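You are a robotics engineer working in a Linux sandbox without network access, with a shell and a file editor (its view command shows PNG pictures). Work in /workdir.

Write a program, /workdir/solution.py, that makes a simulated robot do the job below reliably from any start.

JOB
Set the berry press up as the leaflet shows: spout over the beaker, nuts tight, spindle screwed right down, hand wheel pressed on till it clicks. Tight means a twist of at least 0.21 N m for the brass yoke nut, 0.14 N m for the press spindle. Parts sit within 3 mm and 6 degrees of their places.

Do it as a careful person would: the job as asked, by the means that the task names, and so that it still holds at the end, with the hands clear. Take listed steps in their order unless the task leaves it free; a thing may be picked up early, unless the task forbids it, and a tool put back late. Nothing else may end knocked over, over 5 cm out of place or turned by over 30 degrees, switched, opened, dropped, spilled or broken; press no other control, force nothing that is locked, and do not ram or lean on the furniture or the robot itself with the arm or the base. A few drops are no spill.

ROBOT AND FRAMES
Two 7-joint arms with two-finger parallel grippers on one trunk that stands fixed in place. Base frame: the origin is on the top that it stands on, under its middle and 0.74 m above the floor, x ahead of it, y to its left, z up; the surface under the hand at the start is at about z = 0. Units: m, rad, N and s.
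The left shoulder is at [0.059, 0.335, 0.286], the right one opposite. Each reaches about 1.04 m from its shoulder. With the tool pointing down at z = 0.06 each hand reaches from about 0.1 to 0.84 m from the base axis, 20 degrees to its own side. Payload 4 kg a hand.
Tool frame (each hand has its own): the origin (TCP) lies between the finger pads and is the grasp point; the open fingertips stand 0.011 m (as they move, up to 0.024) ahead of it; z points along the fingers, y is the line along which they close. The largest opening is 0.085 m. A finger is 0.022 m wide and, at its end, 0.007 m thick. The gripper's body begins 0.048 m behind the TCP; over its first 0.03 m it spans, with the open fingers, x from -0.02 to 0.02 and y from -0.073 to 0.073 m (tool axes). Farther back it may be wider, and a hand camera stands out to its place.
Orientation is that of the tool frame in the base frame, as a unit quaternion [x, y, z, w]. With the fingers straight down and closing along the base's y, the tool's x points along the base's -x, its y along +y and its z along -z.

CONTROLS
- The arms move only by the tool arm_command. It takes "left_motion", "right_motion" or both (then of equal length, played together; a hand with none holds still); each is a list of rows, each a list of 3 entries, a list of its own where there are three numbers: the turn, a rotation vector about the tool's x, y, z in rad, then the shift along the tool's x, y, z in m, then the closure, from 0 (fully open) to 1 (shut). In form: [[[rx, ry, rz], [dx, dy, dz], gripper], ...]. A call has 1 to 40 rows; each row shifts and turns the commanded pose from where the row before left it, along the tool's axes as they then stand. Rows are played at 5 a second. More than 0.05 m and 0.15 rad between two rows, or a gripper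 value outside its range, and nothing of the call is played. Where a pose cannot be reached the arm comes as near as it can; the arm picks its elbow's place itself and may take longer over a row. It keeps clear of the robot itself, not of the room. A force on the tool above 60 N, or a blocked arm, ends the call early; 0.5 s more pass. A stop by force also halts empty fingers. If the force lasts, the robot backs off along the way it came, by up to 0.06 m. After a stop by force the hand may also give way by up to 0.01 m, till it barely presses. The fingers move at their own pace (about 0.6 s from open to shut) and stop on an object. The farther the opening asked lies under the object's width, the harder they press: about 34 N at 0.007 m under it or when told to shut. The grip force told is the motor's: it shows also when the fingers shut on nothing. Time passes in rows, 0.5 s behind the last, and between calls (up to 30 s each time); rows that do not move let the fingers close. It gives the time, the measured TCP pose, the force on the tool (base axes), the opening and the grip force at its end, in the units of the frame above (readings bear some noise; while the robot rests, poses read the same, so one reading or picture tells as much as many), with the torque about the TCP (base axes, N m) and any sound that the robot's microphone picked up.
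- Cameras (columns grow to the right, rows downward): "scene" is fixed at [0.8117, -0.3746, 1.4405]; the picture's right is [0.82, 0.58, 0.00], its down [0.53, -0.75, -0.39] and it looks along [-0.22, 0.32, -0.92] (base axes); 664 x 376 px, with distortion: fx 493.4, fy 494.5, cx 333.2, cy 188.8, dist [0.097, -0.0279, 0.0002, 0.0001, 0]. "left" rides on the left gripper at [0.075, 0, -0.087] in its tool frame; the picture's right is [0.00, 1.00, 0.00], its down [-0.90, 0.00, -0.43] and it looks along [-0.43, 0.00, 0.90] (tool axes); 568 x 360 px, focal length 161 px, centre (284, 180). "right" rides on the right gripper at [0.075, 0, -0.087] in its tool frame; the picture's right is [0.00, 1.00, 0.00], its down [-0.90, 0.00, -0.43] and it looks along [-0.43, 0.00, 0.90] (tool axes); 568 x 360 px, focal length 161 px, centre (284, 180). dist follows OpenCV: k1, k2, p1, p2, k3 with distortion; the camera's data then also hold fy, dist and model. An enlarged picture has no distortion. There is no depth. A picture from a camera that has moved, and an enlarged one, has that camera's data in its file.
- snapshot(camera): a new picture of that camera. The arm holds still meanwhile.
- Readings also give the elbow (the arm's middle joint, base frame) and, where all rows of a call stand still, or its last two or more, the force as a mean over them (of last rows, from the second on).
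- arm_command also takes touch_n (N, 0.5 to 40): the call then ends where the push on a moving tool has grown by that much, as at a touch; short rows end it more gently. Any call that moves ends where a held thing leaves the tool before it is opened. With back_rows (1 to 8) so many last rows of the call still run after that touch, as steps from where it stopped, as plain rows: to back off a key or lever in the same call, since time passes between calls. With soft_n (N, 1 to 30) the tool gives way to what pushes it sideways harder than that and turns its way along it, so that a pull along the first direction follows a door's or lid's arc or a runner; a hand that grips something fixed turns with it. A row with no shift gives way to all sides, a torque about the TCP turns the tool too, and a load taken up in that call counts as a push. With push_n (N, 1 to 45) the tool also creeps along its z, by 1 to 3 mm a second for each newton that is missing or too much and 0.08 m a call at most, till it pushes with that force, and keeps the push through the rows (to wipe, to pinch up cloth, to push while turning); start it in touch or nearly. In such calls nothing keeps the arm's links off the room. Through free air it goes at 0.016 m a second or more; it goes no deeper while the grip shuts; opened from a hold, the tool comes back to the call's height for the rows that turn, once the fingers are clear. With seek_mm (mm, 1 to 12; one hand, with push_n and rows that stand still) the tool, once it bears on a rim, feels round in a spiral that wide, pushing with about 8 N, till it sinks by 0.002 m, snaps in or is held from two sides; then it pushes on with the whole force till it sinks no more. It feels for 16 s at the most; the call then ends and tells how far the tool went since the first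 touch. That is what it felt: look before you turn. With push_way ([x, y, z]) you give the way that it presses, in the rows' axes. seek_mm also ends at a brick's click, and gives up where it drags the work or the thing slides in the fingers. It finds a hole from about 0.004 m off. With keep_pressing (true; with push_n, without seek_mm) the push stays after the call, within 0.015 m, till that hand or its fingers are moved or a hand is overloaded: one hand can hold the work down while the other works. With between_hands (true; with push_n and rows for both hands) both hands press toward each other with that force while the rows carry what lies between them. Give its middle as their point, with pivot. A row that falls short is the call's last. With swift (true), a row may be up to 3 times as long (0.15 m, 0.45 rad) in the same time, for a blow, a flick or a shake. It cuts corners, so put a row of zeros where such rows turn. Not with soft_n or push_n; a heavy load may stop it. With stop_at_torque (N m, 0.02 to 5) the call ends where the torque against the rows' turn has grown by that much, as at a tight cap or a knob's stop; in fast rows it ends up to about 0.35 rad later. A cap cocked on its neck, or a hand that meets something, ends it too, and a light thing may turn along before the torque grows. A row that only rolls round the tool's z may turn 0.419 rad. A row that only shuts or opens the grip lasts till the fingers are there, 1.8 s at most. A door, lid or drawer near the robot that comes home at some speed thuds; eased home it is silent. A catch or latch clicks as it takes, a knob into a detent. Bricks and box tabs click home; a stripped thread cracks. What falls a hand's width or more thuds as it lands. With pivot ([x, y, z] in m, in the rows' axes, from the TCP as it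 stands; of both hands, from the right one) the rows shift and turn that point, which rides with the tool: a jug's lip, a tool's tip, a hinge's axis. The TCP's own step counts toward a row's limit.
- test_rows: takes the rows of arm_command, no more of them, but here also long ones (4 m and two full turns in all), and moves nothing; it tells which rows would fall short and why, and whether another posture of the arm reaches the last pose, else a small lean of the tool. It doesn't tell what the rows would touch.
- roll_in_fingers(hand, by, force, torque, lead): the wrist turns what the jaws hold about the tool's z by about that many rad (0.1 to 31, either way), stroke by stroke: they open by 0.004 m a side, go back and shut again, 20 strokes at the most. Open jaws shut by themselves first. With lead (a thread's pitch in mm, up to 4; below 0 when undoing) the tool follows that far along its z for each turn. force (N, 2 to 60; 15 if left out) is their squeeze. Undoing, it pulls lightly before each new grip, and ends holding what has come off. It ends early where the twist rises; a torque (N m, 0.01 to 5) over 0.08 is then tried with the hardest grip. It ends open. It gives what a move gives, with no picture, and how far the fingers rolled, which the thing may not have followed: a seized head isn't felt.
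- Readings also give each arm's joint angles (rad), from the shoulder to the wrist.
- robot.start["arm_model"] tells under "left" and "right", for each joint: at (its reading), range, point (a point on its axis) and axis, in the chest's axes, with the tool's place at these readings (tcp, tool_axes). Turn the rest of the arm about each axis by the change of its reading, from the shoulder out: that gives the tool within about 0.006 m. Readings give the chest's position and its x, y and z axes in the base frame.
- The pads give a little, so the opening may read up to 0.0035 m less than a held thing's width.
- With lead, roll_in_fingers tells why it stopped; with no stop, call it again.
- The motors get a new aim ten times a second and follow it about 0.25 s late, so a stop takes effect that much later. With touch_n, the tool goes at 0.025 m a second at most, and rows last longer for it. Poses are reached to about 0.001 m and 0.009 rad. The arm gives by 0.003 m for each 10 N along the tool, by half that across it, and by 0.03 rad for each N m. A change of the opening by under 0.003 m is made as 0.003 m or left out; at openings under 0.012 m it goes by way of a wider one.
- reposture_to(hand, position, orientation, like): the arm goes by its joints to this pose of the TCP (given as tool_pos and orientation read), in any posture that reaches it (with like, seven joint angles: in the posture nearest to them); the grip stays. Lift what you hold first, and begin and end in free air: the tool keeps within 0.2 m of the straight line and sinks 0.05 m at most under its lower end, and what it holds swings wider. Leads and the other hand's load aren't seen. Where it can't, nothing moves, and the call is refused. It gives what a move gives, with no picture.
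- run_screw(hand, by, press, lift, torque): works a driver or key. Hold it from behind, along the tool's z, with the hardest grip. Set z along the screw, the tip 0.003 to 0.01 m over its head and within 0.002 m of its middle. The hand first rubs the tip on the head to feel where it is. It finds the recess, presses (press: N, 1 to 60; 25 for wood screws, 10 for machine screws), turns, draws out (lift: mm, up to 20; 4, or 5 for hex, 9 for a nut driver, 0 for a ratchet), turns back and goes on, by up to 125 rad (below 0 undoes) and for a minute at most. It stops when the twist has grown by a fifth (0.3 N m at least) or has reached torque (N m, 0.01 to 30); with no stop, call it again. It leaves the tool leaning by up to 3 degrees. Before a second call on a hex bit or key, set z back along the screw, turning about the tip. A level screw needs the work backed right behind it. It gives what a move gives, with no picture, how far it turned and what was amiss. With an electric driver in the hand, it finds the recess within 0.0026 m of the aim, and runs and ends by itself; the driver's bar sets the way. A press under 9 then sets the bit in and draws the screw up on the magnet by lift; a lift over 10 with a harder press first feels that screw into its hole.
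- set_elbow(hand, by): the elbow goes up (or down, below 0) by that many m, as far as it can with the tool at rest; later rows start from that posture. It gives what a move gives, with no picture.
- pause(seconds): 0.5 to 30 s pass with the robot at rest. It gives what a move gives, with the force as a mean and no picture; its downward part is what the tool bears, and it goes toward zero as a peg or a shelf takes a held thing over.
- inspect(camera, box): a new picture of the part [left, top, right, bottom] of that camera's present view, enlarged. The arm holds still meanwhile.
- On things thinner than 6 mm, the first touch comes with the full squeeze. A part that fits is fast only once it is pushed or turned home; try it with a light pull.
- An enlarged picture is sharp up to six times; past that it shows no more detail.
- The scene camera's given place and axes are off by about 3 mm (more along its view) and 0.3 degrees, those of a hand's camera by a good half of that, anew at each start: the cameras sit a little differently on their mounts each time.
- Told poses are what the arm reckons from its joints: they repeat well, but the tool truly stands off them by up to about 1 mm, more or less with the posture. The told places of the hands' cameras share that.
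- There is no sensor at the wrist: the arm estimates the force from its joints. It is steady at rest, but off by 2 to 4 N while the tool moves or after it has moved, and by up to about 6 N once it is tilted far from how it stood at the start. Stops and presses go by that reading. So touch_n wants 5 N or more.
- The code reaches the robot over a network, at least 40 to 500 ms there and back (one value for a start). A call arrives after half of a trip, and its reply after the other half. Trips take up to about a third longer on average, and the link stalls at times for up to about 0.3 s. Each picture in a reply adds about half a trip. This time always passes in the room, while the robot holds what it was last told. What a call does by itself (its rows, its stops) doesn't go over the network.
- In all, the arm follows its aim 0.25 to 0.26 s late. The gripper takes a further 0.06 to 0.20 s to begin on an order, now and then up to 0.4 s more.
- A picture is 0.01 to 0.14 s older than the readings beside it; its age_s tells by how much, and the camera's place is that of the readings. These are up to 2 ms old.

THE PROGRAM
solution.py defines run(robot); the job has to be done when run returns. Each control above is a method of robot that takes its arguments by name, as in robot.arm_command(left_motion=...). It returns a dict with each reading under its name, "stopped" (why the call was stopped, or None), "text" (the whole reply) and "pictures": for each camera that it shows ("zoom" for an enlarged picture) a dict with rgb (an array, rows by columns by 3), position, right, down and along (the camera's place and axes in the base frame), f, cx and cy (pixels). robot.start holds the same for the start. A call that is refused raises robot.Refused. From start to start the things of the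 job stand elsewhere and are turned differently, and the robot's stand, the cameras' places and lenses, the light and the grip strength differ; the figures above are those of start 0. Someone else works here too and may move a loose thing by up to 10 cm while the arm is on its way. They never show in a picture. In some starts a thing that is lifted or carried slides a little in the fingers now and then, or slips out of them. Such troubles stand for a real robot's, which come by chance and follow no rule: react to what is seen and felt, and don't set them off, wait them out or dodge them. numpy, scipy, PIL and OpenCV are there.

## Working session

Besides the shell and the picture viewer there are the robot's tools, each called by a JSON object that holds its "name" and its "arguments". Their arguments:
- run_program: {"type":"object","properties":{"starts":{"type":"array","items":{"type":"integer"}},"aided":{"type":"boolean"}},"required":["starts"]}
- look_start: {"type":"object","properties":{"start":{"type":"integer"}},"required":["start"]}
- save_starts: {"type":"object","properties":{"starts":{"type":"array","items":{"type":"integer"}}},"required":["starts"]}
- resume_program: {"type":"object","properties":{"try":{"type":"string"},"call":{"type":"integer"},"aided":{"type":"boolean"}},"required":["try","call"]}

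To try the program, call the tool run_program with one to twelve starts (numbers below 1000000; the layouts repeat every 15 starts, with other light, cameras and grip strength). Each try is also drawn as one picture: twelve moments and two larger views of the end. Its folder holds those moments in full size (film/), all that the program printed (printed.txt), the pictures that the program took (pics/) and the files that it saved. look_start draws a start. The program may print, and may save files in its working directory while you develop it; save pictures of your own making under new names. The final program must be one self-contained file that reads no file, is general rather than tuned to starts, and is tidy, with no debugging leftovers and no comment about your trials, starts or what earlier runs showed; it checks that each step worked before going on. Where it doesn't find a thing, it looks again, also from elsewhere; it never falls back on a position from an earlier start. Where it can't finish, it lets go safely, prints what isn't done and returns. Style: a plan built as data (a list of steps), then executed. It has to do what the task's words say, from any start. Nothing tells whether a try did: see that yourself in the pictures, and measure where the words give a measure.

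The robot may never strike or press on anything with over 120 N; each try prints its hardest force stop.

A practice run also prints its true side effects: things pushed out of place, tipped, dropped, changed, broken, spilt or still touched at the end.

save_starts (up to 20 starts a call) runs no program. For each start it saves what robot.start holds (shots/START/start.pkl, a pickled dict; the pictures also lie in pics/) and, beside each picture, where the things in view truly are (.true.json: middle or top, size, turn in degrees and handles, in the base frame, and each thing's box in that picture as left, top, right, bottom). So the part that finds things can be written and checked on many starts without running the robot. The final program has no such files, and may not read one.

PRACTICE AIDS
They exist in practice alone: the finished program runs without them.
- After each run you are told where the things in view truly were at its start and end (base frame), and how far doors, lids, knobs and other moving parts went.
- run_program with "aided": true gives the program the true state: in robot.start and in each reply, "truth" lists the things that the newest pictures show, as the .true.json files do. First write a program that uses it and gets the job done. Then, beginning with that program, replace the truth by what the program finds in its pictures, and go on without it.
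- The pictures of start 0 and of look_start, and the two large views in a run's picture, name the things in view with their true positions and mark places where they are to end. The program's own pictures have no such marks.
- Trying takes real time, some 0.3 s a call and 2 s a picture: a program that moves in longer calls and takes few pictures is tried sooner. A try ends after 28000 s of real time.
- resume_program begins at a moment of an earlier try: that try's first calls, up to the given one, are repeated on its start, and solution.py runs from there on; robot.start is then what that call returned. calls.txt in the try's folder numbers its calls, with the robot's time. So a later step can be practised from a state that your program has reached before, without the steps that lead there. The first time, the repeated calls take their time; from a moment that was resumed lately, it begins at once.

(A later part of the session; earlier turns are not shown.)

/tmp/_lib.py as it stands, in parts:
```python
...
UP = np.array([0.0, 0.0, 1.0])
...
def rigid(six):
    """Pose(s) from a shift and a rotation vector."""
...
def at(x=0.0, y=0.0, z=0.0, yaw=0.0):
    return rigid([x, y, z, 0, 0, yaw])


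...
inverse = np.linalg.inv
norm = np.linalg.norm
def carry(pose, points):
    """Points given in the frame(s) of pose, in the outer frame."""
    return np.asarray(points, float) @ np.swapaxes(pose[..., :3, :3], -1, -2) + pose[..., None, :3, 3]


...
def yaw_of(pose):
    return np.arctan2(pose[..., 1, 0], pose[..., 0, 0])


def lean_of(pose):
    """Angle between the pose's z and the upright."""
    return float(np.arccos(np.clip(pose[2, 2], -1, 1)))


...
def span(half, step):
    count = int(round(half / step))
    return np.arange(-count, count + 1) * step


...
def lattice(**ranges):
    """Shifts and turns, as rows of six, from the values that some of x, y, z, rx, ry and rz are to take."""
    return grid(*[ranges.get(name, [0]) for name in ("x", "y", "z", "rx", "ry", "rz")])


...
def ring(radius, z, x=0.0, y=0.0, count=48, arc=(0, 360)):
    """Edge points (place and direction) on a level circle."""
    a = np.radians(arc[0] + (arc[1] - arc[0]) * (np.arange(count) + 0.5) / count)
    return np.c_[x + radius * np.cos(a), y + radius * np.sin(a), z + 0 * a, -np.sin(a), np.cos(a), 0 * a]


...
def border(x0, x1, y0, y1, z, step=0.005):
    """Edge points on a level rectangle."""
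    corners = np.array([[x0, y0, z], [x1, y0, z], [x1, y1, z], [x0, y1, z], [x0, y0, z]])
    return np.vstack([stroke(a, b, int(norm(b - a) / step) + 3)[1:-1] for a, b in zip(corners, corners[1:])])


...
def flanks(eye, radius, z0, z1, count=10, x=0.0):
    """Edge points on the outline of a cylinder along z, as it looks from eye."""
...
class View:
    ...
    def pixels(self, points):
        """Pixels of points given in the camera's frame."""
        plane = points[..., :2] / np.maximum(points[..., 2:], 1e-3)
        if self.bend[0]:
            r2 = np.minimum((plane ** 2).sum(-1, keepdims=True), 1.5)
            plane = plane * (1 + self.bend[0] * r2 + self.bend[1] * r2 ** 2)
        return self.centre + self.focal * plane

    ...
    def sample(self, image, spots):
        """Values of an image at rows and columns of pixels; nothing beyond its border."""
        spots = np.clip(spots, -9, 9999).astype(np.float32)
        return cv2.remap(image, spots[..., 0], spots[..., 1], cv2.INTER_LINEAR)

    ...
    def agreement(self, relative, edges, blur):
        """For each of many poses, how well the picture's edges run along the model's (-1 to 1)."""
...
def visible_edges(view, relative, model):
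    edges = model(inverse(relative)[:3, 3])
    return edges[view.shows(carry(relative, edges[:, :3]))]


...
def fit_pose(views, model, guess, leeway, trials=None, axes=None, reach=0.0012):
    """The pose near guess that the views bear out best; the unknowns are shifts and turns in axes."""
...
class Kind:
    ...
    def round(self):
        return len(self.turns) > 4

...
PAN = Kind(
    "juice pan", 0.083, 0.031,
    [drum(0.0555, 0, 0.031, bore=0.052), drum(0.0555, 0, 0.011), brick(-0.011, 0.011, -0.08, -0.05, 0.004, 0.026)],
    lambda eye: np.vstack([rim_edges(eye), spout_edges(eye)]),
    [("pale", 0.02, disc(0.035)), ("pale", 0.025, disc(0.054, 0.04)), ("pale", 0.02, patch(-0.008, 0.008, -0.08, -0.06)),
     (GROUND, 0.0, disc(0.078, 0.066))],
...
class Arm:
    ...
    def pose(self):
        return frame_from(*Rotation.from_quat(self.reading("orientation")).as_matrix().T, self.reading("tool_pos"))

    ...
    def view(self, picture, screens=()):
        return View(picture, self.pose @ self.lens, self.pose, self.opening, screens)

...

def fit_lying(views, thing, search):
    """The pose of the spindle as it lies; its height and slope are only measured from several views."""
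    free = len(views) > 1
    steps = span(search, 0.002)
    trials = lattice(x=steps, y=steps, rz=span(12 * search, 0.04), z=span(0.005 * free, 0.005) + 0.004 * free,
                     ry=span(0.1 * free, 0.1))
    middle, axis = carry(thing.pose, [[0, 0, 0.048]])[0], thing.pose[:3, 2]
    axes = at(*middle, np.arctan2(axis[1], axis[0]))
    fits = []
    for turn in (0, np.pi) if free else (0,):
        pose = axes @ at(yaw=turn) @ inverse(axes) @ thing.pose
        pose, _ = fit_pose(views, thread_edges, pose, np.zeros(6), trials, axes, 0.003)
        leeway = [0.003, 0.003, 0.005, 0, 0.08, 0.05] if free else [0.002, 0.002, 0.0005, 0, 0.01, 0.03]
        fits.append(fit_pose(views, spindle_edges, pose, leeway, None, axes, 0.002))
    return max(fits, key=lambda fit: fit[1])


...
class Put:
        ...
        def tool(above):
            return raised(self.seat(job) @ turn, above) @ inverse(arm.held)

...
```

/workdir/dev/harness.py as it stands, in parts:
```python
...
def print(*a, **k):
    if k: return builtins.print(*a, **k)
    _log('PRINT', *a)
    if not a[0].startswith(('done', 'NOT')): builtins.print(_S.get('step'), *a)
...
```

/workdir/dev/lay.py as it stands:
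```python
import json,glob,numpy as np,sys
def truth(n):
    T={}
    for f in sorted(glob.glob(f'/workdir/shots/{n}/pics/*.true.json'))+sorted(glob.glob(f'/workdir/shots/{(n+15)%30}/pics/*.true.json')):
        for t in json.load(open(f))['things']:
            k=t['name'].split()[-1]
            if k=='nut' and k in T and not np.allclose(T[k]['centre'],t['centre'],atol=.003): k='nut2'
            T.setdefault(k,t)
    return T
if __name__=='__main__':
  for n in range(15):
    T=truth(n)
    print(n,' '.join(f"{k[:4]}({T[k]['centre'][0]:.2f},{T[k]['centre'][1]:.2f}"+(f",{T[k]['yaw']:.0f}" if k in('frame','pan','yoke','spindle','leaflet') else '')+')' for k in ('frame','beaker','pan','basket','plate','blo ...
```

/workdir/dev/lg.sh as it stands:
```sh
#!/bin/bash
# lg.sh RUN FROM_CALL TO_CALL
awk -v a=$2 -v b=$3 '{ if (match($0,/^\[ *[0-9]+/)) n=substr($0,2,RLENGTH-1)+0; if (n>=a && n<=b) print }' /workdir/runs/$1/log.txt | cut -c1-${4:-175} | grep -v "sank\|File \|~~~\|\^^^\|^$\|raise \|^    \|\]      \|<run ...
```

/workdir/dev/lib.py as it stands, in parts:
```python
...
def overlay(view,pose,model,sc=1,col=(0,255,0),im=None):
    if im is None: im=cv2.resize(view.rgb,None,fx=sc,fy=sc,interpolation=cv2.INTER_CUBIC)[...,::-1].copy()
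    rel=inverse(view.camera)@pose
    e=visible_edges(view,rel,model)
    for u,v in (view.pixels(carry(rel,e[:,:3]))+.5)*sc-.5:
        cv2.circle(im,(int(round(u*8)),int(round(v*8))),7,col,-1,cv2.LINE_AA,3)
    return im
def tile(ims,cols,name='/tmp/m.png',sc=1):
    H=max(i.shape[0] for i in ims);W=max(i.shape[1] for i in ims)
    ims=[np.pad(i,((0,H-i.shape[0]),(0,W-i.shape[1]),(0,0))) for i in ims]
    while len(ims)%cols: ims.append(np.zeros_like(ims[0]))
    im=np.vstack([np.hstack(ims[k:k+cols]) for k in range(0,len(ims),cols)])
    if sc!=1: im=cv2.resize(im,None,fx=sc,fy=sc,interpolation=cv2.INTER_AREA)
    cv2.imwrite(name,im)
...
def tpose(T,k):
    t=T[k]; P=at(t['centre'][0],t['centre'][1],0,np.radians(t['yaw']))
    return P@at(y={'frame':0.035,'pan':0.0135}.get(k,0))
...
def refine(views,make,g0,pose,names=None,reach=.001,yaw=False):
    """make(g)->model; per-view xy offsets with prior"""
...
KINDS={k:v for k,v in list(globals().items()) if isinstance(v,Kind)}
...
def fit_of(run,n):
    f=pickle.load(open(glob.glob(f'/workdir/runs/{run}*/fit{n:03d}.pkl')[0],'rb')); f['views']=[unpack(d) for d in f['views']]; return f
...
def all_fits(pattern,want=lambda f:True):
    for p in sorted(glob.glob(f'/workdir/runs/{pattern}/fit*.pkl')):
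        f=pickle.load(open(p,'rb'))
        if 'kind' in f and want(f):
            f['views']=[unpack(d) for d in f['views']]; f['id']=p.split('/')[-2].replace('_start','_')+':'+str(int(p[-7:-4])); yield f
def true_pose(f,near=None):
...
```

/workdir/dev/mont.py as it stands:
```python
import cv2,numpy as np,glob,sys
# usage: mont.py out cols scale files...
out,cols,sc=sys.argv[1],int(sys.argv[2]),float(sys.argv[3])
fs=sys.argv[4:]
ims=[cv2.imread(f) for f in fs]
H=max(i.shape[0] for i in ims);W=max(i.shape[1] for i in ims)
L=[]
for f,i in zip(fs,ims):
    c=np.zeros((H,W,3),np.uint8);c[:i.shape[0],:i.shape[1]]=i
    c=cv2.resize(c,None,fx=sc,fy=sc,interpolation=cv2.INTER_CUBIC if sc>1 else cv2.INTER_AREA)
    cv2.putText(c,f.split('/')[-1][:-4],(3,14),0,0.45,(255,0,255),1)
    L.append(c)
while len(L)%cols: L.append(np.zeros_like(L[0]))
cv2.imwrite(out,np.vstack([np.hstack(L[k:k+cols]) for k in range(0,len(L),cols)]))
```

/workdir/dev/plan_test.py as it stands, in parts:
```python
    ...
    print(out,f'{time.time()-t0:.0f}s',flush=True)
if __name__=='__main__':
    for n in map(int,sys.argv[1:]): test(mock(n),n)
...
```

```bash
cd /workdir && cat > /tmp/t.py <<'E'
exec(open('/workdir/dev/lib.py').read())
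for r in sorted(glob.glob('/workdir/runs/02[123]_*')):
    n=int(r.split('start')[1]); p=r+'/state0.pkl'
    if os.path.exists(p): F=[x[1] for x in pickle.load(open(p,'rb'))['fixtures']]
    else:
        F=[f for f in (pickle.load(open(q,'rb')) for q in sorted(glob.glob(r+'/fit00*.pkl'))) if 'fixtures' in f]
        if not F: continue
        F=F[0]['fixtures']
    L=tpose(truth_of(n%15),'leaflet'); d=inverse(L)@F[2]; e=inverse(L)@F[1]
    print(n%15,n,'leaflet',L[:2,3],np.degrees(yaw_of(L)).round(0),'err',(e[:2,3]*1000).round(0),np.degrees(yaw_of(e)).round(1),'wall off',(d[1,3]*1000).round(0),'yaw',np.degrees(yaw_of(F[2])).round(1),'dist from base',(-inverse(F[2])[1,3]).round(3))
E
python3 /tmp/t.py | sort -n; ls runs/024_start50/pics; python3 dev/mont.py /tmp/m.png 2 1.2 runs/024_start50/pics/*scene.png runs/023_start50/pics/000_left.png
```

```text
0 0 leaflet [0.548 0.319] 0.0 err [ 8. -3.] 0.0 wall off 123.0 yaw -0.6 dist from base 0.448
1 31 leaflet [0.51  0.308] 0.0 err [2. 0.] 0.0 wall off 134.0 yaw -0.6 dist from base 0.447
1 46 leaflet [0.51  0.308] 0.0 err [-2.  0.] 0.0 wall off 138.0 yaw -0.6 dist from base 0.451
2 32 leaflet [ 0.498 -0.3  ] -179.0 err [-2.  0.] -1.0 wall off 114.0 yaw -177.7 dist from base 0.434
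2 47 leaflet [ 0.498 -0.3  ] -179.0 err [ 2. -0.] -1.0 wall off 146.0 yaw -179.4 dist from base 0.451
3 3 leaflet [ 0.59  -0.321] 179.0 err [ 6. -5.] 1.0 wall off 117.0 yaw -179.4 dist from base 0.444
3 48 leaflet [ 0.59  -0.321] 179.0 err [ 6. -1.] 1.0 wall off 121.0 yaw 180.0 dist from base 0.442
4 34 leaflet [ 0.669 -0.093] -88.0 err [-1. -1.] -2.0 wall off 129.0 yaw -89.4 dist from base 0.797
4 49 leaflet [ 0.669 -0.093] -88.0 err [-1. -1.] -2.0 wall off 125.0 yaw -90.0 dist from base 0.794
5 35 leaflet [0.44  0.311] 2.0 err [-0. -3.] -2.0 wall off 115.0 yaw 2.3 dist from base 0.408
5 50 leaflet [0.44  0.311] 2.0 err [-4. -3.] -2.0 wall off 139.0 yaw -1.1 dist from base 0.459
6 36 leaflet [0.524 0.316] 0.0 err [0. 0.] 0.0 wall off 114.0 yaw 2.3 dist from base 0.409
6 51 leaflet [0.524 0.316] 0.0 err [ 0. -4.] 0.0 wall off 130.0 yaw -1.1 dist from base 0.456
7 37 leaflet [0.543 0.3  ] 3.0 err [1. 4.] -3.0 wall off 146.0 yaw -0.6 dist from base 0.451
7 52 leaflet [0.543 0.3  ] 3.0 err [ 1. -4.] -3.0 wall off 154.0 yaw -1.7 dist from base 0.47
8 38 leaflet [ 0.478 -0.296] 174.0 err [-2. -0.] -1.5 wall off 142.0 yaw -178.9 dist from base 0.446
8 53 leaflet [ 0.478 -0.296] 174.0 err [6. 1.] -1.5 wall off 163.0 yaw 179.9 dist from base 0.456
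9 39 leaflet [ 0.664 -0.07 ] -89.0 err [-2. -4.] -1.0 wall off 130.0 yaw -90.0 dist from base 0.794
9 54 leaflet [ 0.664 -0.07 ] -89.0 err [-2.  0.] -1.0 wall off 130.0 yaw -90.0 dist from base 0.794
10 40 leaflet [0.462 0.296] 1.0 err [-6. -4.] -1.0 wall off 134.0 yaw 2.3 dist from base 0.411
10 55 leaflet [0.462 0.296] 1.0 err [-2.  0.] -1.0 wall off 146.0 yaw -0.6 dist from base 0.447
11 41 leaflet [ 0.506 -0.321] 180.0 err [-2. -1.] 0.0 wall off 137.0 yaw -178.9 dist from base 0.468
11 56 leaflet [ 0.506 -0.321] 180.0 err [ 2. -1.] 0.0 wall off 129.0 yaw -178.9 dist from base 0.46
12 42 leaflet [0.612 0.036] -46.0 err [0. 0.] 1.0 wall off 142.0 yaw -43.9 dist from base 0.592
12 57 leaflet [0.612 0.036] -46.0 err [0. 0.] 1.0 wall off 126.0 yaw -45.6 dist from base 0.588
13 43 leaflet [0.486 0.316] 0.0 err [2. 0.] 0.0 wall off 134.0 yaw 0.0 dist from base 0.45
393_scene.json
393_scene.png
394_right.json
394_right.png
395_left.json
395_left.png
```

View /tmp/m.png

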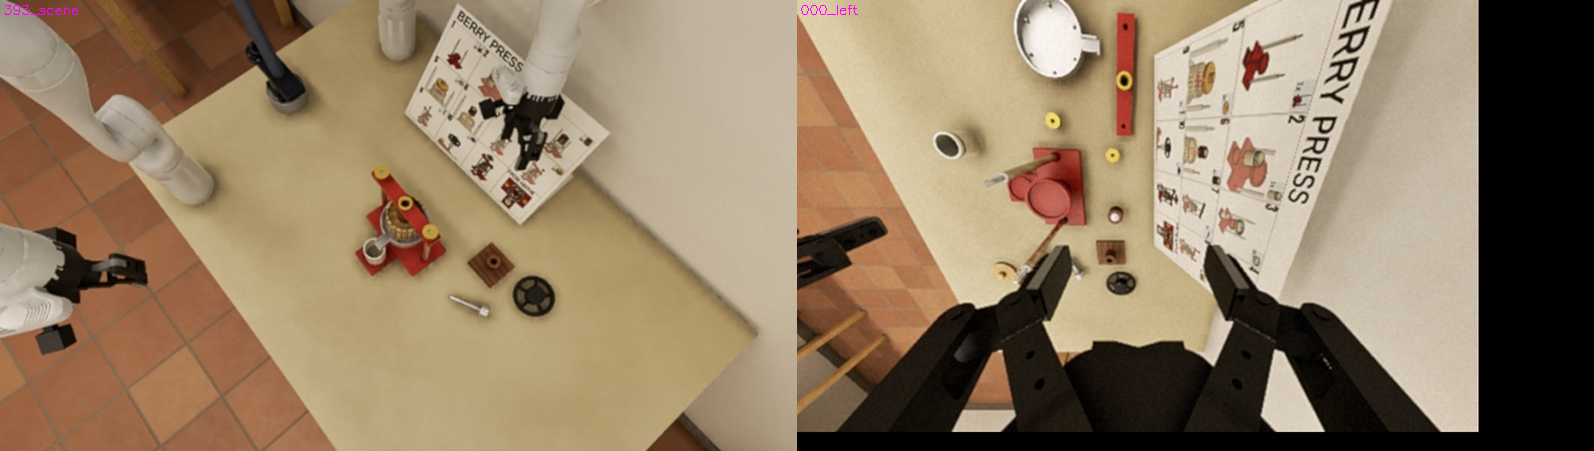

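```bash
cd /workdir && dev/lg.sh 023_start53 76 135; echo; dev/lg.sh 023_start53 275 365 | grep -v survey; echo; dev/lg.sh 023_start57 246 260 260; echo;  dev/lg.sh 023_start52 214 250
```

```text
[ 78  138.2] take juice pan left cost 0.46 grasp [ 0.53    0.4145  0.0376 -0.     -0.      0.    ] goal [ 0.516   0.0371  0.1156 -0.     -0.     -0.0474]
[ 81  141.2]   fit13 locate juice pan s=0.91 moved [0.4 1.8 1.2] 2.4deg err [-0.2  0.3  0.7] yaw -1.4 tilt 0.0/0
[ 83  143.5]   fit14 locate juice pan s=0.88 moved [ 0.2 -0.  -0.5] 0.5deg err [-0.1  0.3  0.2] yaw -1.9 tilt 0.0/0
[ 89  155.4]   held 0.0037 F [-0.3  0.1 -3.4]
[ 91  155.4]   said arm_command l heard: thud | stopped in row 14 (left hand): the held thing left the tool F [-0.3, 0.0, 0.7] z 0.3195
[ 91  159.1] PRINT   the left arm was stopped on its way: stopped in row 14 (left hand): the held thing left the tool; the commanded pose is now the measured one
[ 91  159.1]   let go at z 0.2816 F [-0.3  0.   0.7]
[ 95  166.4] take juice pan left cost 0.47 grasp [ 0.5475  0.1314  0.3195  0.0061 -0.0058 -0.05  ] goal [ 0.516   0.0371  0.1156 -0.     -0.     -0.0474]
[ 98  169.8]   fit15 locate juice pan s=0.32 moved [ -4.3 -14.7   0. ] 170.3deg err [  2.6 -36.4 281.2] yaw 168.5 tilt 0.5/0
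[ 98  169.8] PRINT   the juice pan is not where it was seen
[129  208.3]   fit16 shift_frame press frame s=0.75 moved [ 1.2 -0.4  0. ] 0.1deg err [-0.6  0.6 -0.2] yaw 0.2 tilt 0.0/0
[129  208.3]   fit17 find_parts juice pan s=0.15 moved [-1.7  0.6  0.1] 1.4deg err [-0.   1.1 -0.4] yaw -0.4 tilt 0.0/0
[129  208.3] survey 18 wall [ 0.4509 -0.4566] 179.9
[129  208.3] take juice pan left cost 0.46 grasp [ 0.5426  0.1811  0.0377 -0.     -0.     -0.0243] goal [ 0.5157  0.038   0.1156 -0.     -0.     -0.0485]
[132  221.8]   fit19 locate juice pan s=0.91 moved [ 0.3 -0.6  0.5] 0.5deg err [0.1 0.5 0.2] yaw -0.9 tilt 0.0/0
[134  224.2]   fit20 locate juice pan s=0.86 moved [ 0.2  0.2 -0.3] 0.5deg err [ 0.2  0.8 -0.1] yaw -1.4 tilt 0.0/0

[277  455.5]   held 0.0300 F [-1.1 -0.6 -0.6]
[280  460.2]   fit51 peek press frame s=0.94 moved [ 0.7 -0.   0.2] 0.0deg err [-1.1  0.1 -0.1] yaw 0.3 tilt 0.0/0
[281  460.2]   fit52 load nut ok=True open 0.0300 off [ 0.5 -0.2 -0.1] [ 0.  -0.4  0. ] err [-0.8  0.1  0.9] tilt 0.8/1
[284  462.9]   fit53 load nut ok=True open 0.0300 off [ 0.5 -0.3 -0.2] [ 0.  -0.5  0. ] err [-0.6 -0.4  1.4] tilt 0.2/1
[289  468.4]   said arm_command r stopped in row 10 (right hand): TOUCH F [0.8, 0.8, -1.0] z 0.2529
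[289  471.4]   let go at z 0.2246 F [ 0.8  0.8 -1. ]
[292  475.4]   fit54 check_seat nut s=0.66 moved [0.1 0.1 0.3] 0.0deg err [-0.4  0.4  0.3] tilt 0.0/0
[292  475.4] STEP 7 tighten the first nut (real 705)
[295  477.3]   fit55 stand_over nut s=0.54 moved [ 0.2 -0.1  0.4] 0.0deg err [-0.1  0.4  0.4] tilt 0.0/0
[295  477.3] PRINT   the nut is not where it was put
[295  477.3] TROUBLE     step.do(job)
[325  514.1]   fit56 shift_frame press frame s=0.34 moved [-3.6 -5.   0. ] 2.7deg err [15.2 30.  -0.2] yaw 110.0 tilt 0.0/0
[328  522.6]   fit58 stand_over nut s=0.25 moved [-3.9  5.5 -0.1] 0.0deg err [-124.    69.    -0.1] tilt 0.0/0
[328  522.6] PRINT   the nut is not where it was put
[328  522.6] TROUBLE     step.do(job)
[359  559.9]   fit59 shift_frame press frame s=0.67 moved [-2.3  3.8  0. ] 0.0deg err [-1.1  1.8 -0.3] yaw 0.1 tilt 0.0/0
[362  568.6]   fit61 stand_over nut s=0.66 moved [-0.1 -1.3  0.3] 0.0deg err [-0.5  0.7  0.3] tilt 0.0/0

[250  394.9]   said roll_in_fingers r fingers rolled: 16.406 | strokes: 6 F [0.2, -0.6, -1.0] z 0.2494
[251  463.8]   said roll_in_fingers r fingers rolled: 12.566 | strokes: 5 F [-0.3, 1.2, -0.4] z 0.2482
[252  526.0]   said roll_in_fingers r fingers rolled: 9.111 | strokes: 5 | stopped: the twist at the wrist rose to the torque asked for F [-1.7, 0.2, 0.1] z 0.2461
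[254  586.7] PRINT   the nut did not come tight
[254  586.7] TROUBLE Traceback (most recent call last):
[256  590.9] PRINT stopped: the right arm has no free route
[258  592.6]   said arm_command r right hand out of reach, approached as far as the arm can: row 8 (row 8: joint 6 at its end (1 is at the shoulder); short by 0.005 m and 0.0 rad) F [-0.1, -1.2, -1.2] z 0.3807
[259  595.8] PRINT could not bring the hands clear: the right arm has no free route
[259  595.8] PRINT NOT done: tighten the first nut
[259  595.8] PRINT NOT done: start the second nut
[259  595.8] PRINT NOT done: tighten the second nut
[259  595.8] PRINT NOT done: stand the spindle in the yoke
[259  595.8] PRINT NOT done: screw the spindle right down
[259  595.8] PRINT NOT done: set the hand wheel on the spindle
[259  595.8] PRINT NOT done: press the hand wheel on till it clicks
[259  595.8] END (real 956)

[216  359.1]   said arm_command r stopped in row 10 (right hand): TOUCH F [-1.2, 0.0, -1.0] z 0.2527
[216  362.1]   let go at z 0.2249 F [-1.2  0.  -1. ]
[219  366.1]   fit45 check_seat nut s=0.87 moved [0.  0.2 0.6] 0.0deg err [0.4 0.5 0.6] tilt 0.0/0
[219  366.1] STEP 7 tighten the first nut (real 564)
[222  368.6]   fit46 stand_over nut s=0.82 moved [-0.   0.2  0.7] 0.0deg err [0.4 0.7 0.7] tilt 0.0/0
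[228  376.8]   said roll_in_fingers r fingers rolled: 15.359 | strokes: 6 F [-0.5, -1.0, -0.7] z 0.2484
[229  439.0]   said roll_in_fingers r fingers rolled: 13.265 | strokes: 5 F [-0.7, -1.2, -2.0] z 0.2469
[230  500.2]   said roll_in_fingers r fingers rolled: 8.762 | strokes: 5 | stopped: the twist at the wrist rose to the torque asked for F [-1.0, -0.8, -0.3] z 0.2462
[232  558.0] PRINT   the nut did not come tight
[232  558.0] TROUBLE Traceback (most recent call last):
[239  569.8]   fit47 stand_over nut s=0.84 moved [-0.7 -2.8 -0.3] 0.0deg err [-0.2 -2.1  2.8] tilt 0.0/0
[245  577.9]   said roll_in_fingers l fingers rolled: 0.297 | strokes: 2 | stopped: the twist at the wrist rose to the torque asked for F [1.1, -1.2, -0.1] z 0.2458
[247  594.8] PRINT   the nut did not come tight
[247  594.8] TROUBLE Traceback (most recent call last):
```

```bash
cd /workdir && cat > /tmp/t.py <<'E'
exec(open('/workdir/dev/lib.py').read())
mk=lambda g: (lambda eye: np.vstack([border(-g[0], g[0], -g[0], g[0], g[1]), ring(g[2], g[3], count=24), ring(g[4], g[3], count=16), flanks(eye,g[2],.012,.036,6)]))
ims=[]
for f in list(all_fits('023_*',lambda f:f['kind']=='HOLDER'))[:12]:
    P=true_pose(f)
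    if P is None: continue
    g,Q=refine(f['views'],mk,[.04,.008,.016,.04,.007],P,yaw=True)
    if len(ims)<4: ims.append(overlay(f['views'][0],Q,mk(g),1.3))
tile(ims,2)
E
python3 /tmp/t.py
```

```text
Traceback (most recent call last):
  File "/tmp/t.py", line 7, in <module>
    g,Q=refine(f['views'],mk,[.04,.008,.016,.04,.007],P,yaw=True)
        ~~~~~~^^^^^^^^^^^^^^^^^^^^^^^^^^^^^^^^^^^^^^^^^^^^^^^^^^^
  File "<string>", line 57, in refine
  File "<string>", line 54, in <lambda>
IndexError: boolean index did not match indexed array along axis 0; size of axis is 116 but size of corresponding boolean axis is 120
```

```bash
cd /workdir && sed -i 's/border(-g\[0\], g\[0\], -g\[0\], g\[0\], g\[1\])/border(-g[0], g[0], -g[0], g[0], g[1],.0047)/' /tmp/t.py && python3 /tmp/t.py
```

```text
Traceback (most recent call last):
  File "/tmp/t.py", line 7, in <module>
    g,Q=refine(f['views'],mk,[.04,.008,.016,.04,.007],P,yaw=True)
        ~~~~~~^^^^^^^^^^^^^^^^^^^^^^^^^^^^^^^^^^^^^^^^^^^^^^^^^^^
  File "<string>", line 57, in refine
  File "<string>", line 54, in <lambda>
IndexError: boolean index did not match indexed array along axis 0; size of axis is 120 but size of corresponding boolean axis is 124
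```

```bash
cd /workdir && sed -i 's/,.0047)/,.03)/; s/border(-g\[0\], g\[0\], -g\[0\], g\[0\], g\[1\],.03)/*[stroke([a*g[0],b*g[0],g[1]],[b*g[0],-a*g[0],g[1]],20)[2:-2] for a,b in ((1,1),(1,-1),(-1,-1),(-1,1))]/' /tmp/t.py && python3 /tmp/t.py
```

```text
g [39.75  8.27 15.65 40.01  7.34] pose [ 0.0004 -0.0008  0.0066] support 0.72
g [39.89  7.06 15.76 38.96  7.36] pose [ 0.0001 -0.0012  0.0058] support 0.69
g [39.73  8.19 15.81 39.97  7.25] pose [-0.0002 -0.0006  0.0069] support 0.62
g [39.7   8.81 15.74 40.    7.4 ] pose [ 0.     -0.0003 -0.0003] support 0.87
g [39.66  7.32 15.7  38.49  7.36] pose [-0.0002  0.0005  0.0069] support 0.85
g [39.95  7.35 16.12 39.16  7.37] pose [-0.0005 -0.0002 -0.0005] support 0.86
g [39.8   6.73 15.96 38.4   7.32] pose [-0.0007 -0.001  -0.0037] support 0.76
g [39.6   7.08 15.89 38.16  7.28] pose [-0.0007 -0.0012 -0.0027] support 0.84
g [39.69  7.49 15.98 38.84  7.48] pose [-0.     -0.0003  0.0031] support 0.82
g [39.89  6.84 15.85 38.62  7.46] pose [ 0.0003 -0.0008 -0.0057] support 0.74
g [39.73  7.37 15.86 38.44  7.46] pose [ 0.0002  0.0002 -0.0026] support 0.74
```

```bash
cd /workdir && cat > /tmp/sp.py <<'E'
exec(open('/workdir/dev/lib.py').read())
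import time
STATIONS=np.array([0.003,0.01,0.018,0.026,0.034,0.044,0.054,0.062,0.068,0.074,0.079,0.086,0.093])
def resting(places, holder):
    radii=np.select([STATIONS<0.028,STATIONS<0.078],[0.0055,0.0068],0.0133)
    axes=rigid(places*[1,1,0,0,0,1])
    under=carry(inverse(holder)@axes,np.outer(STATIONS-0.048,[1,0,0]))
    heights=radii+0.008*(abs(under).max(-1)<0.0405)
    offsets=STATIONS-0.065
    behind,ahead=offsets<0,offsets>0
    slopes=(heights[:,None,ahead]-heights[:,behind,None])/(offsets[ahead]-offsets[behind,None])
    rises=(heights[:,behind,None]-slopes*offsets[behind,None]).reshape(len(places),-1)
    pick=np.arange(len(places)),rises.argmax(1)
    slope=slopes.reshape(rises.shape)[pick]
    return axes@rigid(np.outer(rises[pick]-0.017*slope,np.eye(6)[2])+np.outer(np.pi/2-np.arctan(slope),np.eye(6)[4]))@at(z=-0.048,yaw=np.pi)
def place_of(pose):
    m,a=carry(pose,[[0,0,.048]])[0],pose[:3,2]; return np.array([m[0],m[1],0,0,0,np.arctan2(a[1],a[0])])
def paleness(view,rel):
    logs=np.log(cv2.GaussianBlur(view.rgb.astype(np.float32),(0,0),1.0)+12); blue=logs[...,2]-logs[...,0]
    eye=inverse(rel[len(rel)//2])[:3,3]
    z=np.r_[np.linspace(.003,.075,12),.082,.087,.092]; r=np.where(z<.028,.0055,np.where(z<.078,.007,.0138))
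    side=np.array([-eye[1],eye[0],0])/np.hypot(*eye[:2])
    ins=np.vstack([np.outer(z,UP)+np.outer(r*s,side) for s in (-.45,0,.45)])
    out=np.vstack([np.outer(z,UP)+np.outer((r+.004)*s,side) for s in (-1,1)]+[[[0,0,-.005]]*3,np.outer([-.008,0,.008],side)+[0,0,.104]])
    f=lambda p: view.sample(blue,view.pixels(carry(rel,p))).mean(1)
    return f(ins)-f(out)
def fit_new(views,guess,holder,search,W=1.0,model=spindle_outline):
    steps=span(search,max(.001,search/8))
    moves=lattice(x=steps,y=steps,rz=span(22*search,max(.02,2.5*search)))
    if len(views)>1: moves=np.vstack([moves,moves+[0,0,0,0,0,np.pi]])
    places=place_of(guess)+moves; poses=resting(places,holder); sc=0
    for v in views:
        for half in np.array_split(np.arange(len(poses)),len(views)):
            pass
        out=[]
        for part in np.array_split(poses,2 if len(views)>1 else 1):
            rel=inverse(v.camera)@part; e=visible_edges(v,rel[len(rel)//2],model)
            out.append((v.agreement(rel,e,max(.0005,search/16)) if len(e) else 0)+W*paleness(v,rel)/.3)
        sc=sc+np.concatenate(out)/len(views)
    b=sc.argmax(); P=poses[b]; axes=at(*carry(P,[[0,0,.048]])[0],places[b,5])
    Q,s=fit_pose(views,spindle_edges,P,[.001,.001,.0004,0,.006,.015],None,axes,.0012)
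    return P,Q,s,sc[b]
if __name__=='__main__':
  W=float(sys.argv[1]); ims=[]; E=[]
  for f in all_fits('02[13]_*',lambda f:f['kind']=='SPINDLE' and f['tag']=='fit_lying'):
    ts=[t for t in f['truth'] if t['name'].endswith('spindle')]
    n=int(f['id'].split('_')[1].split(':')[0]); H=tpose(truth_of(n%15),'holder')
    if not ts: continue
    t=ts[0]; t0=time.time(); P,Q,s,sc=fit_new(f['views'],f['guess'],H,.016 if len(f['views'])>1 else .008,W)
    e=lambda P:np.round((carry(P,[[0,0,.048]])[0]-t['centre'])*1000,1)
    bad=norm(e(Q))>3
    if bad or len(sys.argv)>2: print(f['id'],len(f['views']),'old',e(f['pose']),f"{f['support']:.2f}",'new',e(P),e(Q),f'{s:.2f} {sc:.2f} tilt {np.degrees(lean_of(Q)):.0f}/{t["tilt"]} {time.time()-t0:.1f}s')
    if not bad: E.append([*e(Q),s,sc])
    elif norm(e(f['guess']))<20:
        for v in f['views']: im=overlay(v,Q,spindle_outline,.7); cv2.putText(im,f['id'],(4,16),0,.5,(255,0,0),1); ims.append(im)
  E=np.array(E); print(len(E),E.mean(0),E.std(0),np.sort(E[:,3])[:5],np.sort(E[:,4])[:5])
  if ims: tile(ims[:12],4)
E
python3 /tmp/sp.py 1.0; python3 /tmp/sp.py 0
```

```text
021_0:59 1 old [0.7 1.3 0.1] 0.55 new [-2.4  1.9 -0.9] [-2.6  1.6 -0.7] 0.58 1.08 tilt 84/84 0.1s
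021_0:65 1 old [ 0.6 -0.2  0.7] 0.77 new [-3.1  2.  -0.9] [-3.   1.7 -0.7] 0.53 1.14 tilt 84/84 0.1s
021_0:68 1 old [ 1.6  0.7 -0.6] 0.74 new [1.2 2.1 0.1] [1.6 2.9 0.3] 0.53 1.19 tilt 84/84 0.1s
023_46:68 1 old [-0.1  1.4 -1.6] 0.68 new [1.1 4.  0.1] [1.4 3.3 0.1] 0.42 0.99 tilt 84/84 0.1s
023_46:76 1 old [-0.1  1.6 -1.4] 0.74 new [2.1 3.  0.1] [1.1 3.2 0.1] 0.52 1.01 tilt 84/84 0.1s
023_46:82 2 old [-197.9  257.6    5. ] 0.32 new [-192.4  240.5    0.1] [-192.5  239.5    0. ] 0.10 0.33 tilt 84/84 0.3s
023_46:85 2 old [-214.7  221.8    0.3] 0.21 new [-204.7  232.7    0.1] [-204.4  233.2    0.2] 0.10 0.30 tilt 84/84 0.3s
023_46:89 1 old [-0.9  1.6 -1.1] 0.68 new [-2.1  3.5  0.1] [-2.   3.3  0. ] 0.42 1.09 tilt 84/84 0.1s
023_46:90 1 old [-0.3  1.2 -1.2] 0.76 new [-1.9  3.6  0.1] [-1.5  2.9  0.2] 0.53 1.11 tilt 84/84 0.1s
023_50:75 1 old [-2.6 -0.6 -2.4] 0.63 new [-1.3 -3.  -0.9] [-1.6 -3.1 -0.8] 0.44 1.17 tilt 84/84 0.1s
023_53:74 1 old [-0.3 -0.7  0. ] 0.84 new [-3.7 -1.1  0.1] [-3.6 -1.1  0.1] 0.53 1.29 tilt 84/84 0.1s
023_54:74 2 old [ 54.8 289.9   8.9] 0.18 new [ 68.9 283.1  -4.9] [ 68.9 283.2  -4.9] 0.15 0.39 tilt 84/78 0.3s
023_54:77 2 old [ 77.8 287.8  -5.4] 0.26 new [ 73.5 269.1  -4.9] [ 74.  268.6  -4.9] 0.13 0.45 tilt 84/78 0.3s
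023_54:80 2 old [ 54.5 262.7  11.6] 0.23 new [ 72.  246.   -4.9] [ 72.4 246.   -4.9] 0.25 0.44 tilt 84/78 0.3s
023_54:83 2 old [ 62.6 -98.9   6.5] 0.29 new [ 88.8 -94.7  -4.9] [ 89.5 -93.7  -4.9] 0.14 0.36 tilt 84/78 0.3s
54 [ 0.1556 -0.15   -0.2278  0.5728  1.2582] [0.9012 0.9053 0.4449 0.1322 0.1385] [0.3145 0.3145 0.3306 0.3306 0.3387] [0.9841 0.9907 1.0511 1.0817 1.0843]
021_0:56 2 old [-0.3  0.6 -0.1] 0.63 new [ 2.1  6.7 -0.9] [ 1.9  6.4 -1.1] 0.27 0.45 tilt 84/84 0.3s
021_0:58 1 old [0.6 1.9 0.1] 0.60 new [-0.3  4.6 -0.9] [-0.1  5.1 -0.8] 0.37 0.45 tilt 84/84 0.1s
021_0:62 2 old [-0.5  2.   1.5] 0.64 new [ 0.1  2.7 -0.9] [ 0.2  3.2 -0.8] 0.32 0.44 tilt 84/84 0.2s
021_0:64 1 old [-0.1 -0.   1. ] 0.74 new [ 2.5  4.  -0.9] [ 2.6  3.6 -0.9] 0.40 0.41 tilt 84/84 0.1s
023_46:82 2 old [-197.9  257.6    5. ] 0.32 new [-170.4  242.5    0.1] [-171.3  242.3    0.2] 0.09 0.11 tilt 84/84 0.3s
023_46:85 2 old [-214.7  221.8    0.3] 0.21 new [-194.7  240.7    0.1] [-194.4  240.8    0.1] 0.10 0.09 tilt 84/84 0.3s
023_47:61 2 old [ 1.4 -3.8 -1.1] 0.46 new [ 3.1 -2.4 -0.9] [ 3. -2. -1.] 0.28 0.56 tilt 84/84 0.2s
023_48:59 2 old [-0.3 -1.8  4.3] 0.57 new [ 0.3 -5.6 -0.9] [-0.8 -5.5 -1.3] 0.45 0.44 tilt 84/84 0.2s
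023_48:61 1 old [ 0.  -2.4  4.3] 0.68 new [-0.3 -3.8 -0.9] [-1.3 -3.8 -0.9] 0.53 0.51 tilt 84/84 0.1s
023_48:62 1 old [-0.  -1.6  3.8] 0.53 new [-2.  -3.4 -0.9] [-0.9 -3.4 -0.9] 0.56 0.49 tilt 84/84 0.1s
023_50:56 2 old [-0.2 -6.7  9.3] 0.43 new [-2.9  5.3  0.1] [-2.9  5.8 -0.7] 0.41 0.57 tilt 84/84 0.2s
023_50:59 1 old [ 2.  -1.8  8.5] 0.76 new [-2.1  3.4  0.1] [-1.1  3.5  0.2] 0.42 0.41 tilt 84/84 0.1s
023_50:62 2 old [-0.5  2.3  9.6] 0.55 new [-2.9  2.3  0.1] [-3.1  3.5 -0.5] 0.35 0.49 tilt 84/84 0.2s
023_50:64 1 old [0.2 1.9 9.6] 0.63 new [-2.5  3.3  0.1] [-1.9  3.5  0.1] 0.52 0.59 tilt 84/84 0.1s
023_50:65 1 old [1.4 3.  9.3] 0.60 new [-1.8  2.9  0.1] [-1.7  3.2  0.1] 0.45 0.37 tilt 84/84 0.1s
023_50:68 2 old [-2.2  2.5 -1. ] 0.54 new [-3.3  7.   0.1] [-3.9  7.5 -0.1] 0.37 0.57 tilt 84/84 0.2s
023_50:70 1 old [ 1.   2.2 -0.9] 0.58 new [-0.2  3.5  0.1] [-1.2  3.2  0.2] 0.45 0.42 tilt 84/84 0.1s
023_50:71 1 old [ 0.5 -1.1 -1.2] 0.52 new [-3.  10.2  0.1] [-2.7  9.7  0.1] 0.31 0.33 tilt 84/84 0.1s
023_50:74 1 old [-2.3 -1.  -2.3] 0.68 new [-4.1 -0.1 -0.9] [-3.7 -0.8 -0.8] 0.45 0.37 tilt 84/84 0.1s
023_53:77 1 old [ 1.3 -0.8 -0.6] 0.68 new [ 2.7 -3.   0.1] [ 2.9 -3.2  0.1] 0.42 0.38 tilt 84/84 0.1s
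023_53:78 1 old [ 1.6 -0.6 -0.5] 0.74 new [ 2.3 -2.8  0.1] [ 2.5 -2.   0.2] 0.48 0.36 tilt 84/84 0.1s
023_54:67 2 old [ 0.7 -1.5 -1. ] 0.57 new [ 3.3 -4.4 -0.1] [ 3.3 -4.3  0.5] 0.34 0.36 tilt 78/78 0.2s
023_54:74 2 old [ 54.8 289.9   8.9] 0.18 new [ 70.9 283.1  -4.9] [ 71.3 282.9  -4.9] 0.21 0.18 tilt 84/78 0.2s
023_54:77 2 old [ 77.8 287.8  -5.4] 0.26 new [ 75.5 263.1  -4.9] [ 75.1 262.6  -4.9] 0.18 0.20 tilt 84/78 0.2s
023_54:80 2 old [ 54.5 262.7  11.6] 0.23 new [ 76.  258.   -4.9] [ 75.5 257.8  -4.9] 0.18 0.21 tilt 84/78 0.2s
023_54:83 2 old [ 62.6 -98.9   6.5] 0.29 new [ 92.8 -96.7  -4.9] [ 93.8 -96.6  -4.9] 0.18 0.14 tilt 84/78 0.2s
023_55:56 2 old [-1.8  0.7 -0.8] 0.54 new [-4.   0.8 -0.1] [-3.9  0.4 -0.2] 0.24 0.46 tilt 78/78 0.2s
42 [ 0.4976  0.1452 -0.0857  0.5195  0.3891] [1.3384 1.0894 0.3864 0.1463 0.0595] [0.2742 0.3387 0.3387 0.3548 0.3548] [0.272  0.2911 0.3086 0.3101 0.3228]
```

```bash
cd /workdir && cat > /tmp/t.py <<'E'
__name__='x'
exec(open('/tmp/sp.py').read())
ims=[]
for r,n in (('023_start46',68),('023_start50',75),('023_start53',74),('021_start0',65)):
    f=fit_of(r,n); H=tpose(truth_of(int(r.split('start')[1])%15),'holder'); P,Q,s,sc=fit_new(f['views'],f['guess'],H,.008)
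    v=f['views'][0]; ims.append(overlay(v,f['pose'],spindle_edges,1.4,(0,0,255),overlay(v,Q,spindle_edges,1.4)))
tile(ims,2)
E
python3 /tmp/t.py
```

```text
(no output)
```

View /tmp/m.png

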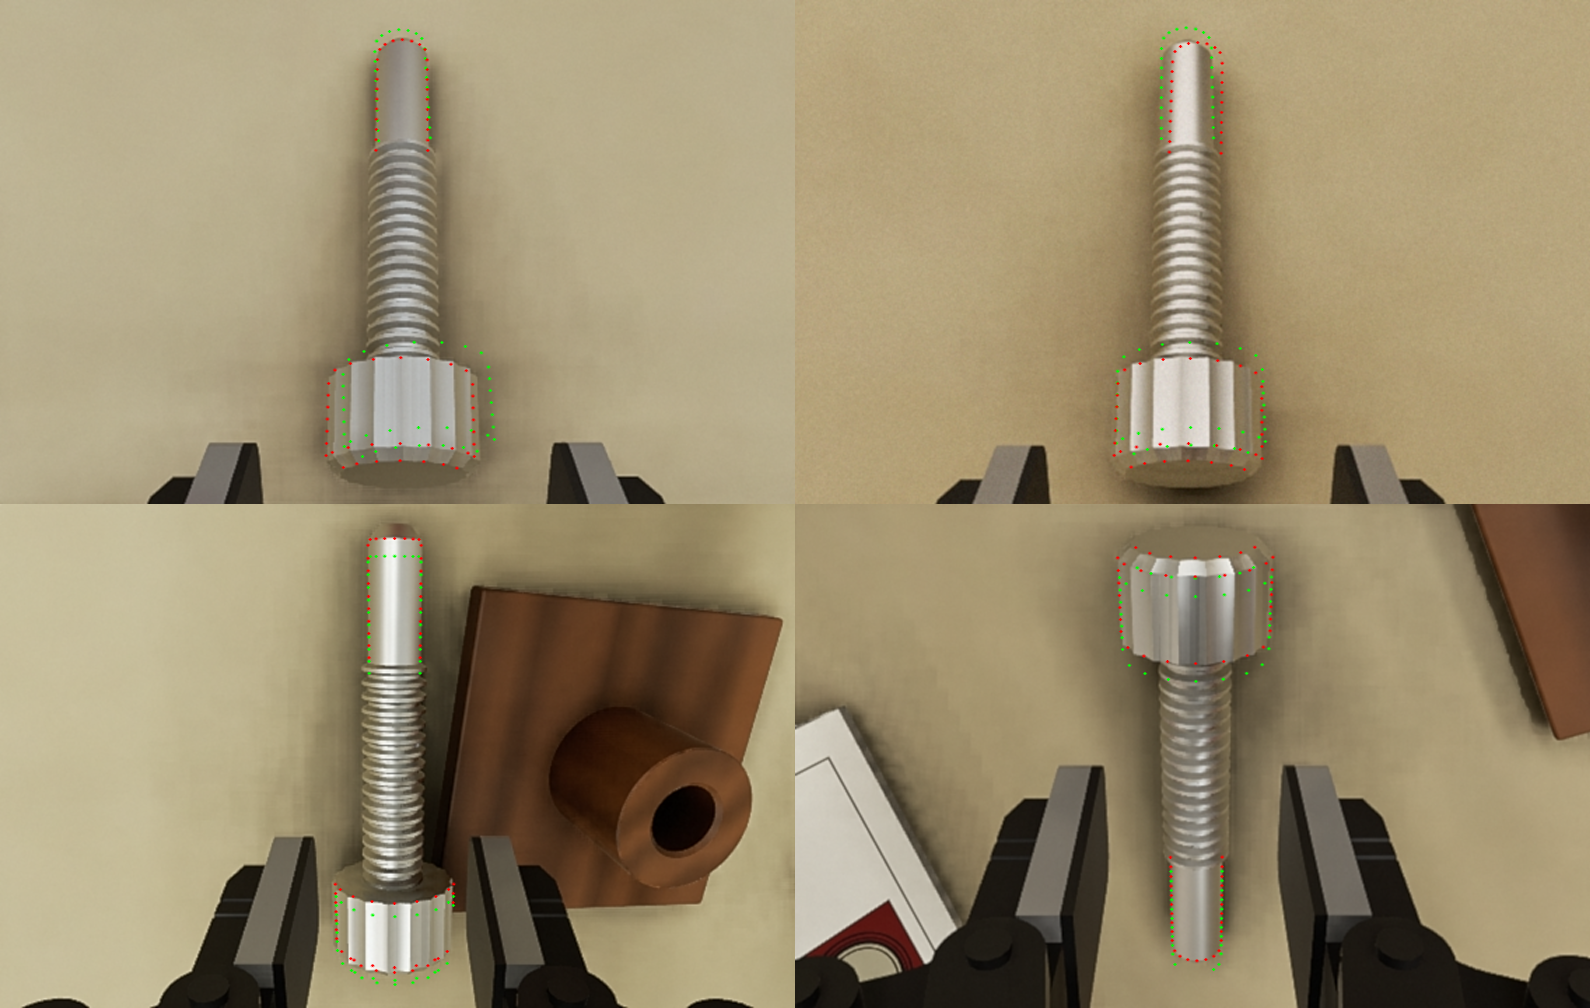

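```bash
cd /workdir && sed -i 's/Q,s=fit_pose(views,spindle_edges,P,\[.001,.001,.0004,0,.006,.015\],None,axes,.0012)/Q,s=fit_pose(views,spindle_edges,P,[.003,.001,.0006,0,.006,.015],lattice(x=span(.005,.0005),y=span(.001,.0005),rz=span(.02,.02),z=span(.001,.001)),axes,.001)/; s/bad=norm(e(Q))>3/bad=norm(e(Q))>2.5/' /tmp/sp.py && python3 /tmp/sp.py 1.0 | grep -v " [0-9][0-9][0-9]\.[0-9]"
```

```text
023_50:74 1 old [-2.3 -1.  -2.3] 0.68 new [-2.1 -2.1 -0.9] [-2.2 -0.7 -1.1] 0.63 1.23 tilt 84/84 0.1s
023_54:83 2 old [ 62.6 -98.9   6.5] 0.29 new [ 88.8 -94.7  -4.9] [ 91.4 -94.2  -5.2] 0.15 0.36 tilt 84/78 0.3s
62 [-0.0371 -0.0048 -0.1581  0.6401  1.2385] [0.7767 0.6663 0.5031 0.0885 0.1421] [0.4194 0.4355 0.4839 0.4839 0.5   ] [0.9841 0.9907 0.9923 1.0085 1.0511]
```

```bash
cd /workdir && cat > /tmp/t.py <<'E'
exec(open('/workdir/dev/lib.py').read())
for f in all_fits('02[13]_*',lambda f:f['tag']=='load'):
    v=f['views'][0]; K=KINDS[f['kind']]; nom=v.tool@f['nominal']
    ts=[t for t in f['truth'] if t['name'].split()[-1]==K.name.split()[-1]]
    if not ts: continue
    c=carry(nom,[[0,{PAN:-.0135}.get(K,0),K.height/2]])[0]; t=min(ts,key=lambda t:norm(t['centre']-c))
    d=(t['centre']-c)@v.tool[:3,:3]*1000
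    if norm(d)>2.6 or abs(t['tilt']-np.degrees(lean_of(nom)))>2.5: print(f['id'],K.name,'true off (tool axes)',d.round(1),'tilt true/nominal',t['tilt'],np.degrees(lean_of(nom)).round(1))
E
python3 /tmp/t.py; cat dev/regl.py
```

```text
021_0:37 yoke true off (tool axes) [-1.4 -1.1  1.9] tilt true/nominal 0 0.3
023_46:13 juice pan true off (tool axes) [1.8 2.  2.8] tilt true/nominal 1 0.2
023_46:14 juice pan true off (tool axes) [1.8 1.3 2. ] tilt true/nominal 2 2.0
023_46:92 spindle true off (tool axes) [-1.1  0.4 -2.6] tilt true/nominal 2 0.4
023_47:66 spindle true off (tool axes) [ 1.2 -0.8  1.3] tilt true/nominal 4 0.3
023_47:67 spindle true off (tool axes) [ 1.9 -1.2  0.6] tilt true/nominal 0 3.4
023_48:12 juice pan true off (tool axes) [-3.5 -1.2 -3.3] tilt true/nominal 1 0.4
023_48:55 nut true off (tool axes) [-2.6  0.   1.4] tilt true/nominal 4 4.6
023_48:64 spindle true off (tool axes) [-2.8  1.1  4.2] tilt true/nominal 2 0.0
023_48:65 spindle true off (tool axes) [-2.5  1.1  4.4] tilt true/nominal 2 2.6
023_50:72 spindle true off (tool axes) [ 1.3  0.5 -2. ] tilt true/nominal 88 84.8
023_51:13 juice pan true off (tool axes) [2.6 1.9 1.6] tilt true/nominal 0 0.3
023_51:14 juice pan true off (tool axes) [1.8 1.7 1.5] tilt true/nominal 1 0.6
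023_51:22 basket true off (tool axes) [0.  1.1 2.9] tilt true/nominal 0 0.3
023_51:23 basket true off (tool axes) [0.4 1.5 2.2] tilt true/nominal 0 0.7
023_53:23 juice pan true off (tool axes) [ 2.3 -0.9  1.2] tilt true/nominal 1 1.1
023_53:81 spindle true off (tool axes) [ 1.1  0.7 -2.3] tilt true/nominal 2 0.5
023_54:24 juice pan true off (tool axes) [2.1 0.3 1.9] tilt true/nominal 0 0.4
023_54:48 yoke true off (tool axes) [-2.1 -0.1  1.6] tilt true/nominal 0 0.3
023_55:13 juice pan true off (tool axes) [ 2.1 -1.   1.6] tilt true/nominal 1 0.5
023_55:14 juice pan true off (tool axes) [ 1.6 -1.4  1.9] tilt true/nominal 3 2.8
023_57:17 juice pan true off (tool axes) [1.9 1.1 2. ] tilt true/nominal 1 0.3
023_57:18 juice pan true off (tool axes) [2.1 1.  1.6] tilt true/nominal 1 0.6
# regl.py RUNGLOB [kinds]: regression of the in-hand fits, from the nominal grip
exec(open('/workdir/dev/lib.py').read())
import collections
kinds=sys.argv[2].split(',') if len(sys.argv)>2 else None; R=collections.defaultdict(list)
for f in all_fits(sys.argv[1],lambda f:f['caller']=='load' and (not kinds or f['kind'] in kinds)):
    K=KINDS[f['kind']]; v=f['views'][0]; G=v.tool@f['nominal']; P,s=fit_load(v,Thing(K,G),.01); T=true_pose(f,P)
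    if T is None: continue
    p=v.tool@at(z=fingertip(v.opening)-.008); d=inverse(p)@P@inverse(G)@p; c=[[0,0,K.height/2]]
    t=min((t for t in f['truth'] if t['name'].split()[-1]==K.name.split()[-1]),key=lambda t:norm(t['centre']-P[:3,3]))
    e=(carry(P,c)-carry(T,c))[0]*1000; et=np.degrees(lean_of(P))-t['tilt']; ey=0 if K.round else np.degrees(wrap(yaw_of(P)-yaw_of(T)))
    R[K.name].append([s,*e,et,ey])
    if s<.55 or norm(e)>3 or abs(et)>2 or abs(ey)>1.5 or norm(d[:3,3])>.004 or abs(turn_of(d)[1])>.05: print(f['id'],K.name,f's={s:.2f} off',(d[:3,3]*1000).round(1),np.degrees(turn_of(d)).round(1),'err',e.round(1),f"tilt {t['tilt']} {et:+.1f} yaw {ey:.1f}")
for k,r in R.items(): r=np.array(r); print(f'{k:15s} n={len(r)} smin {r[:,0].min():.2f} mean',r.mean(0).round(2),'sd',r[:,1:].std(0).round(1))
```

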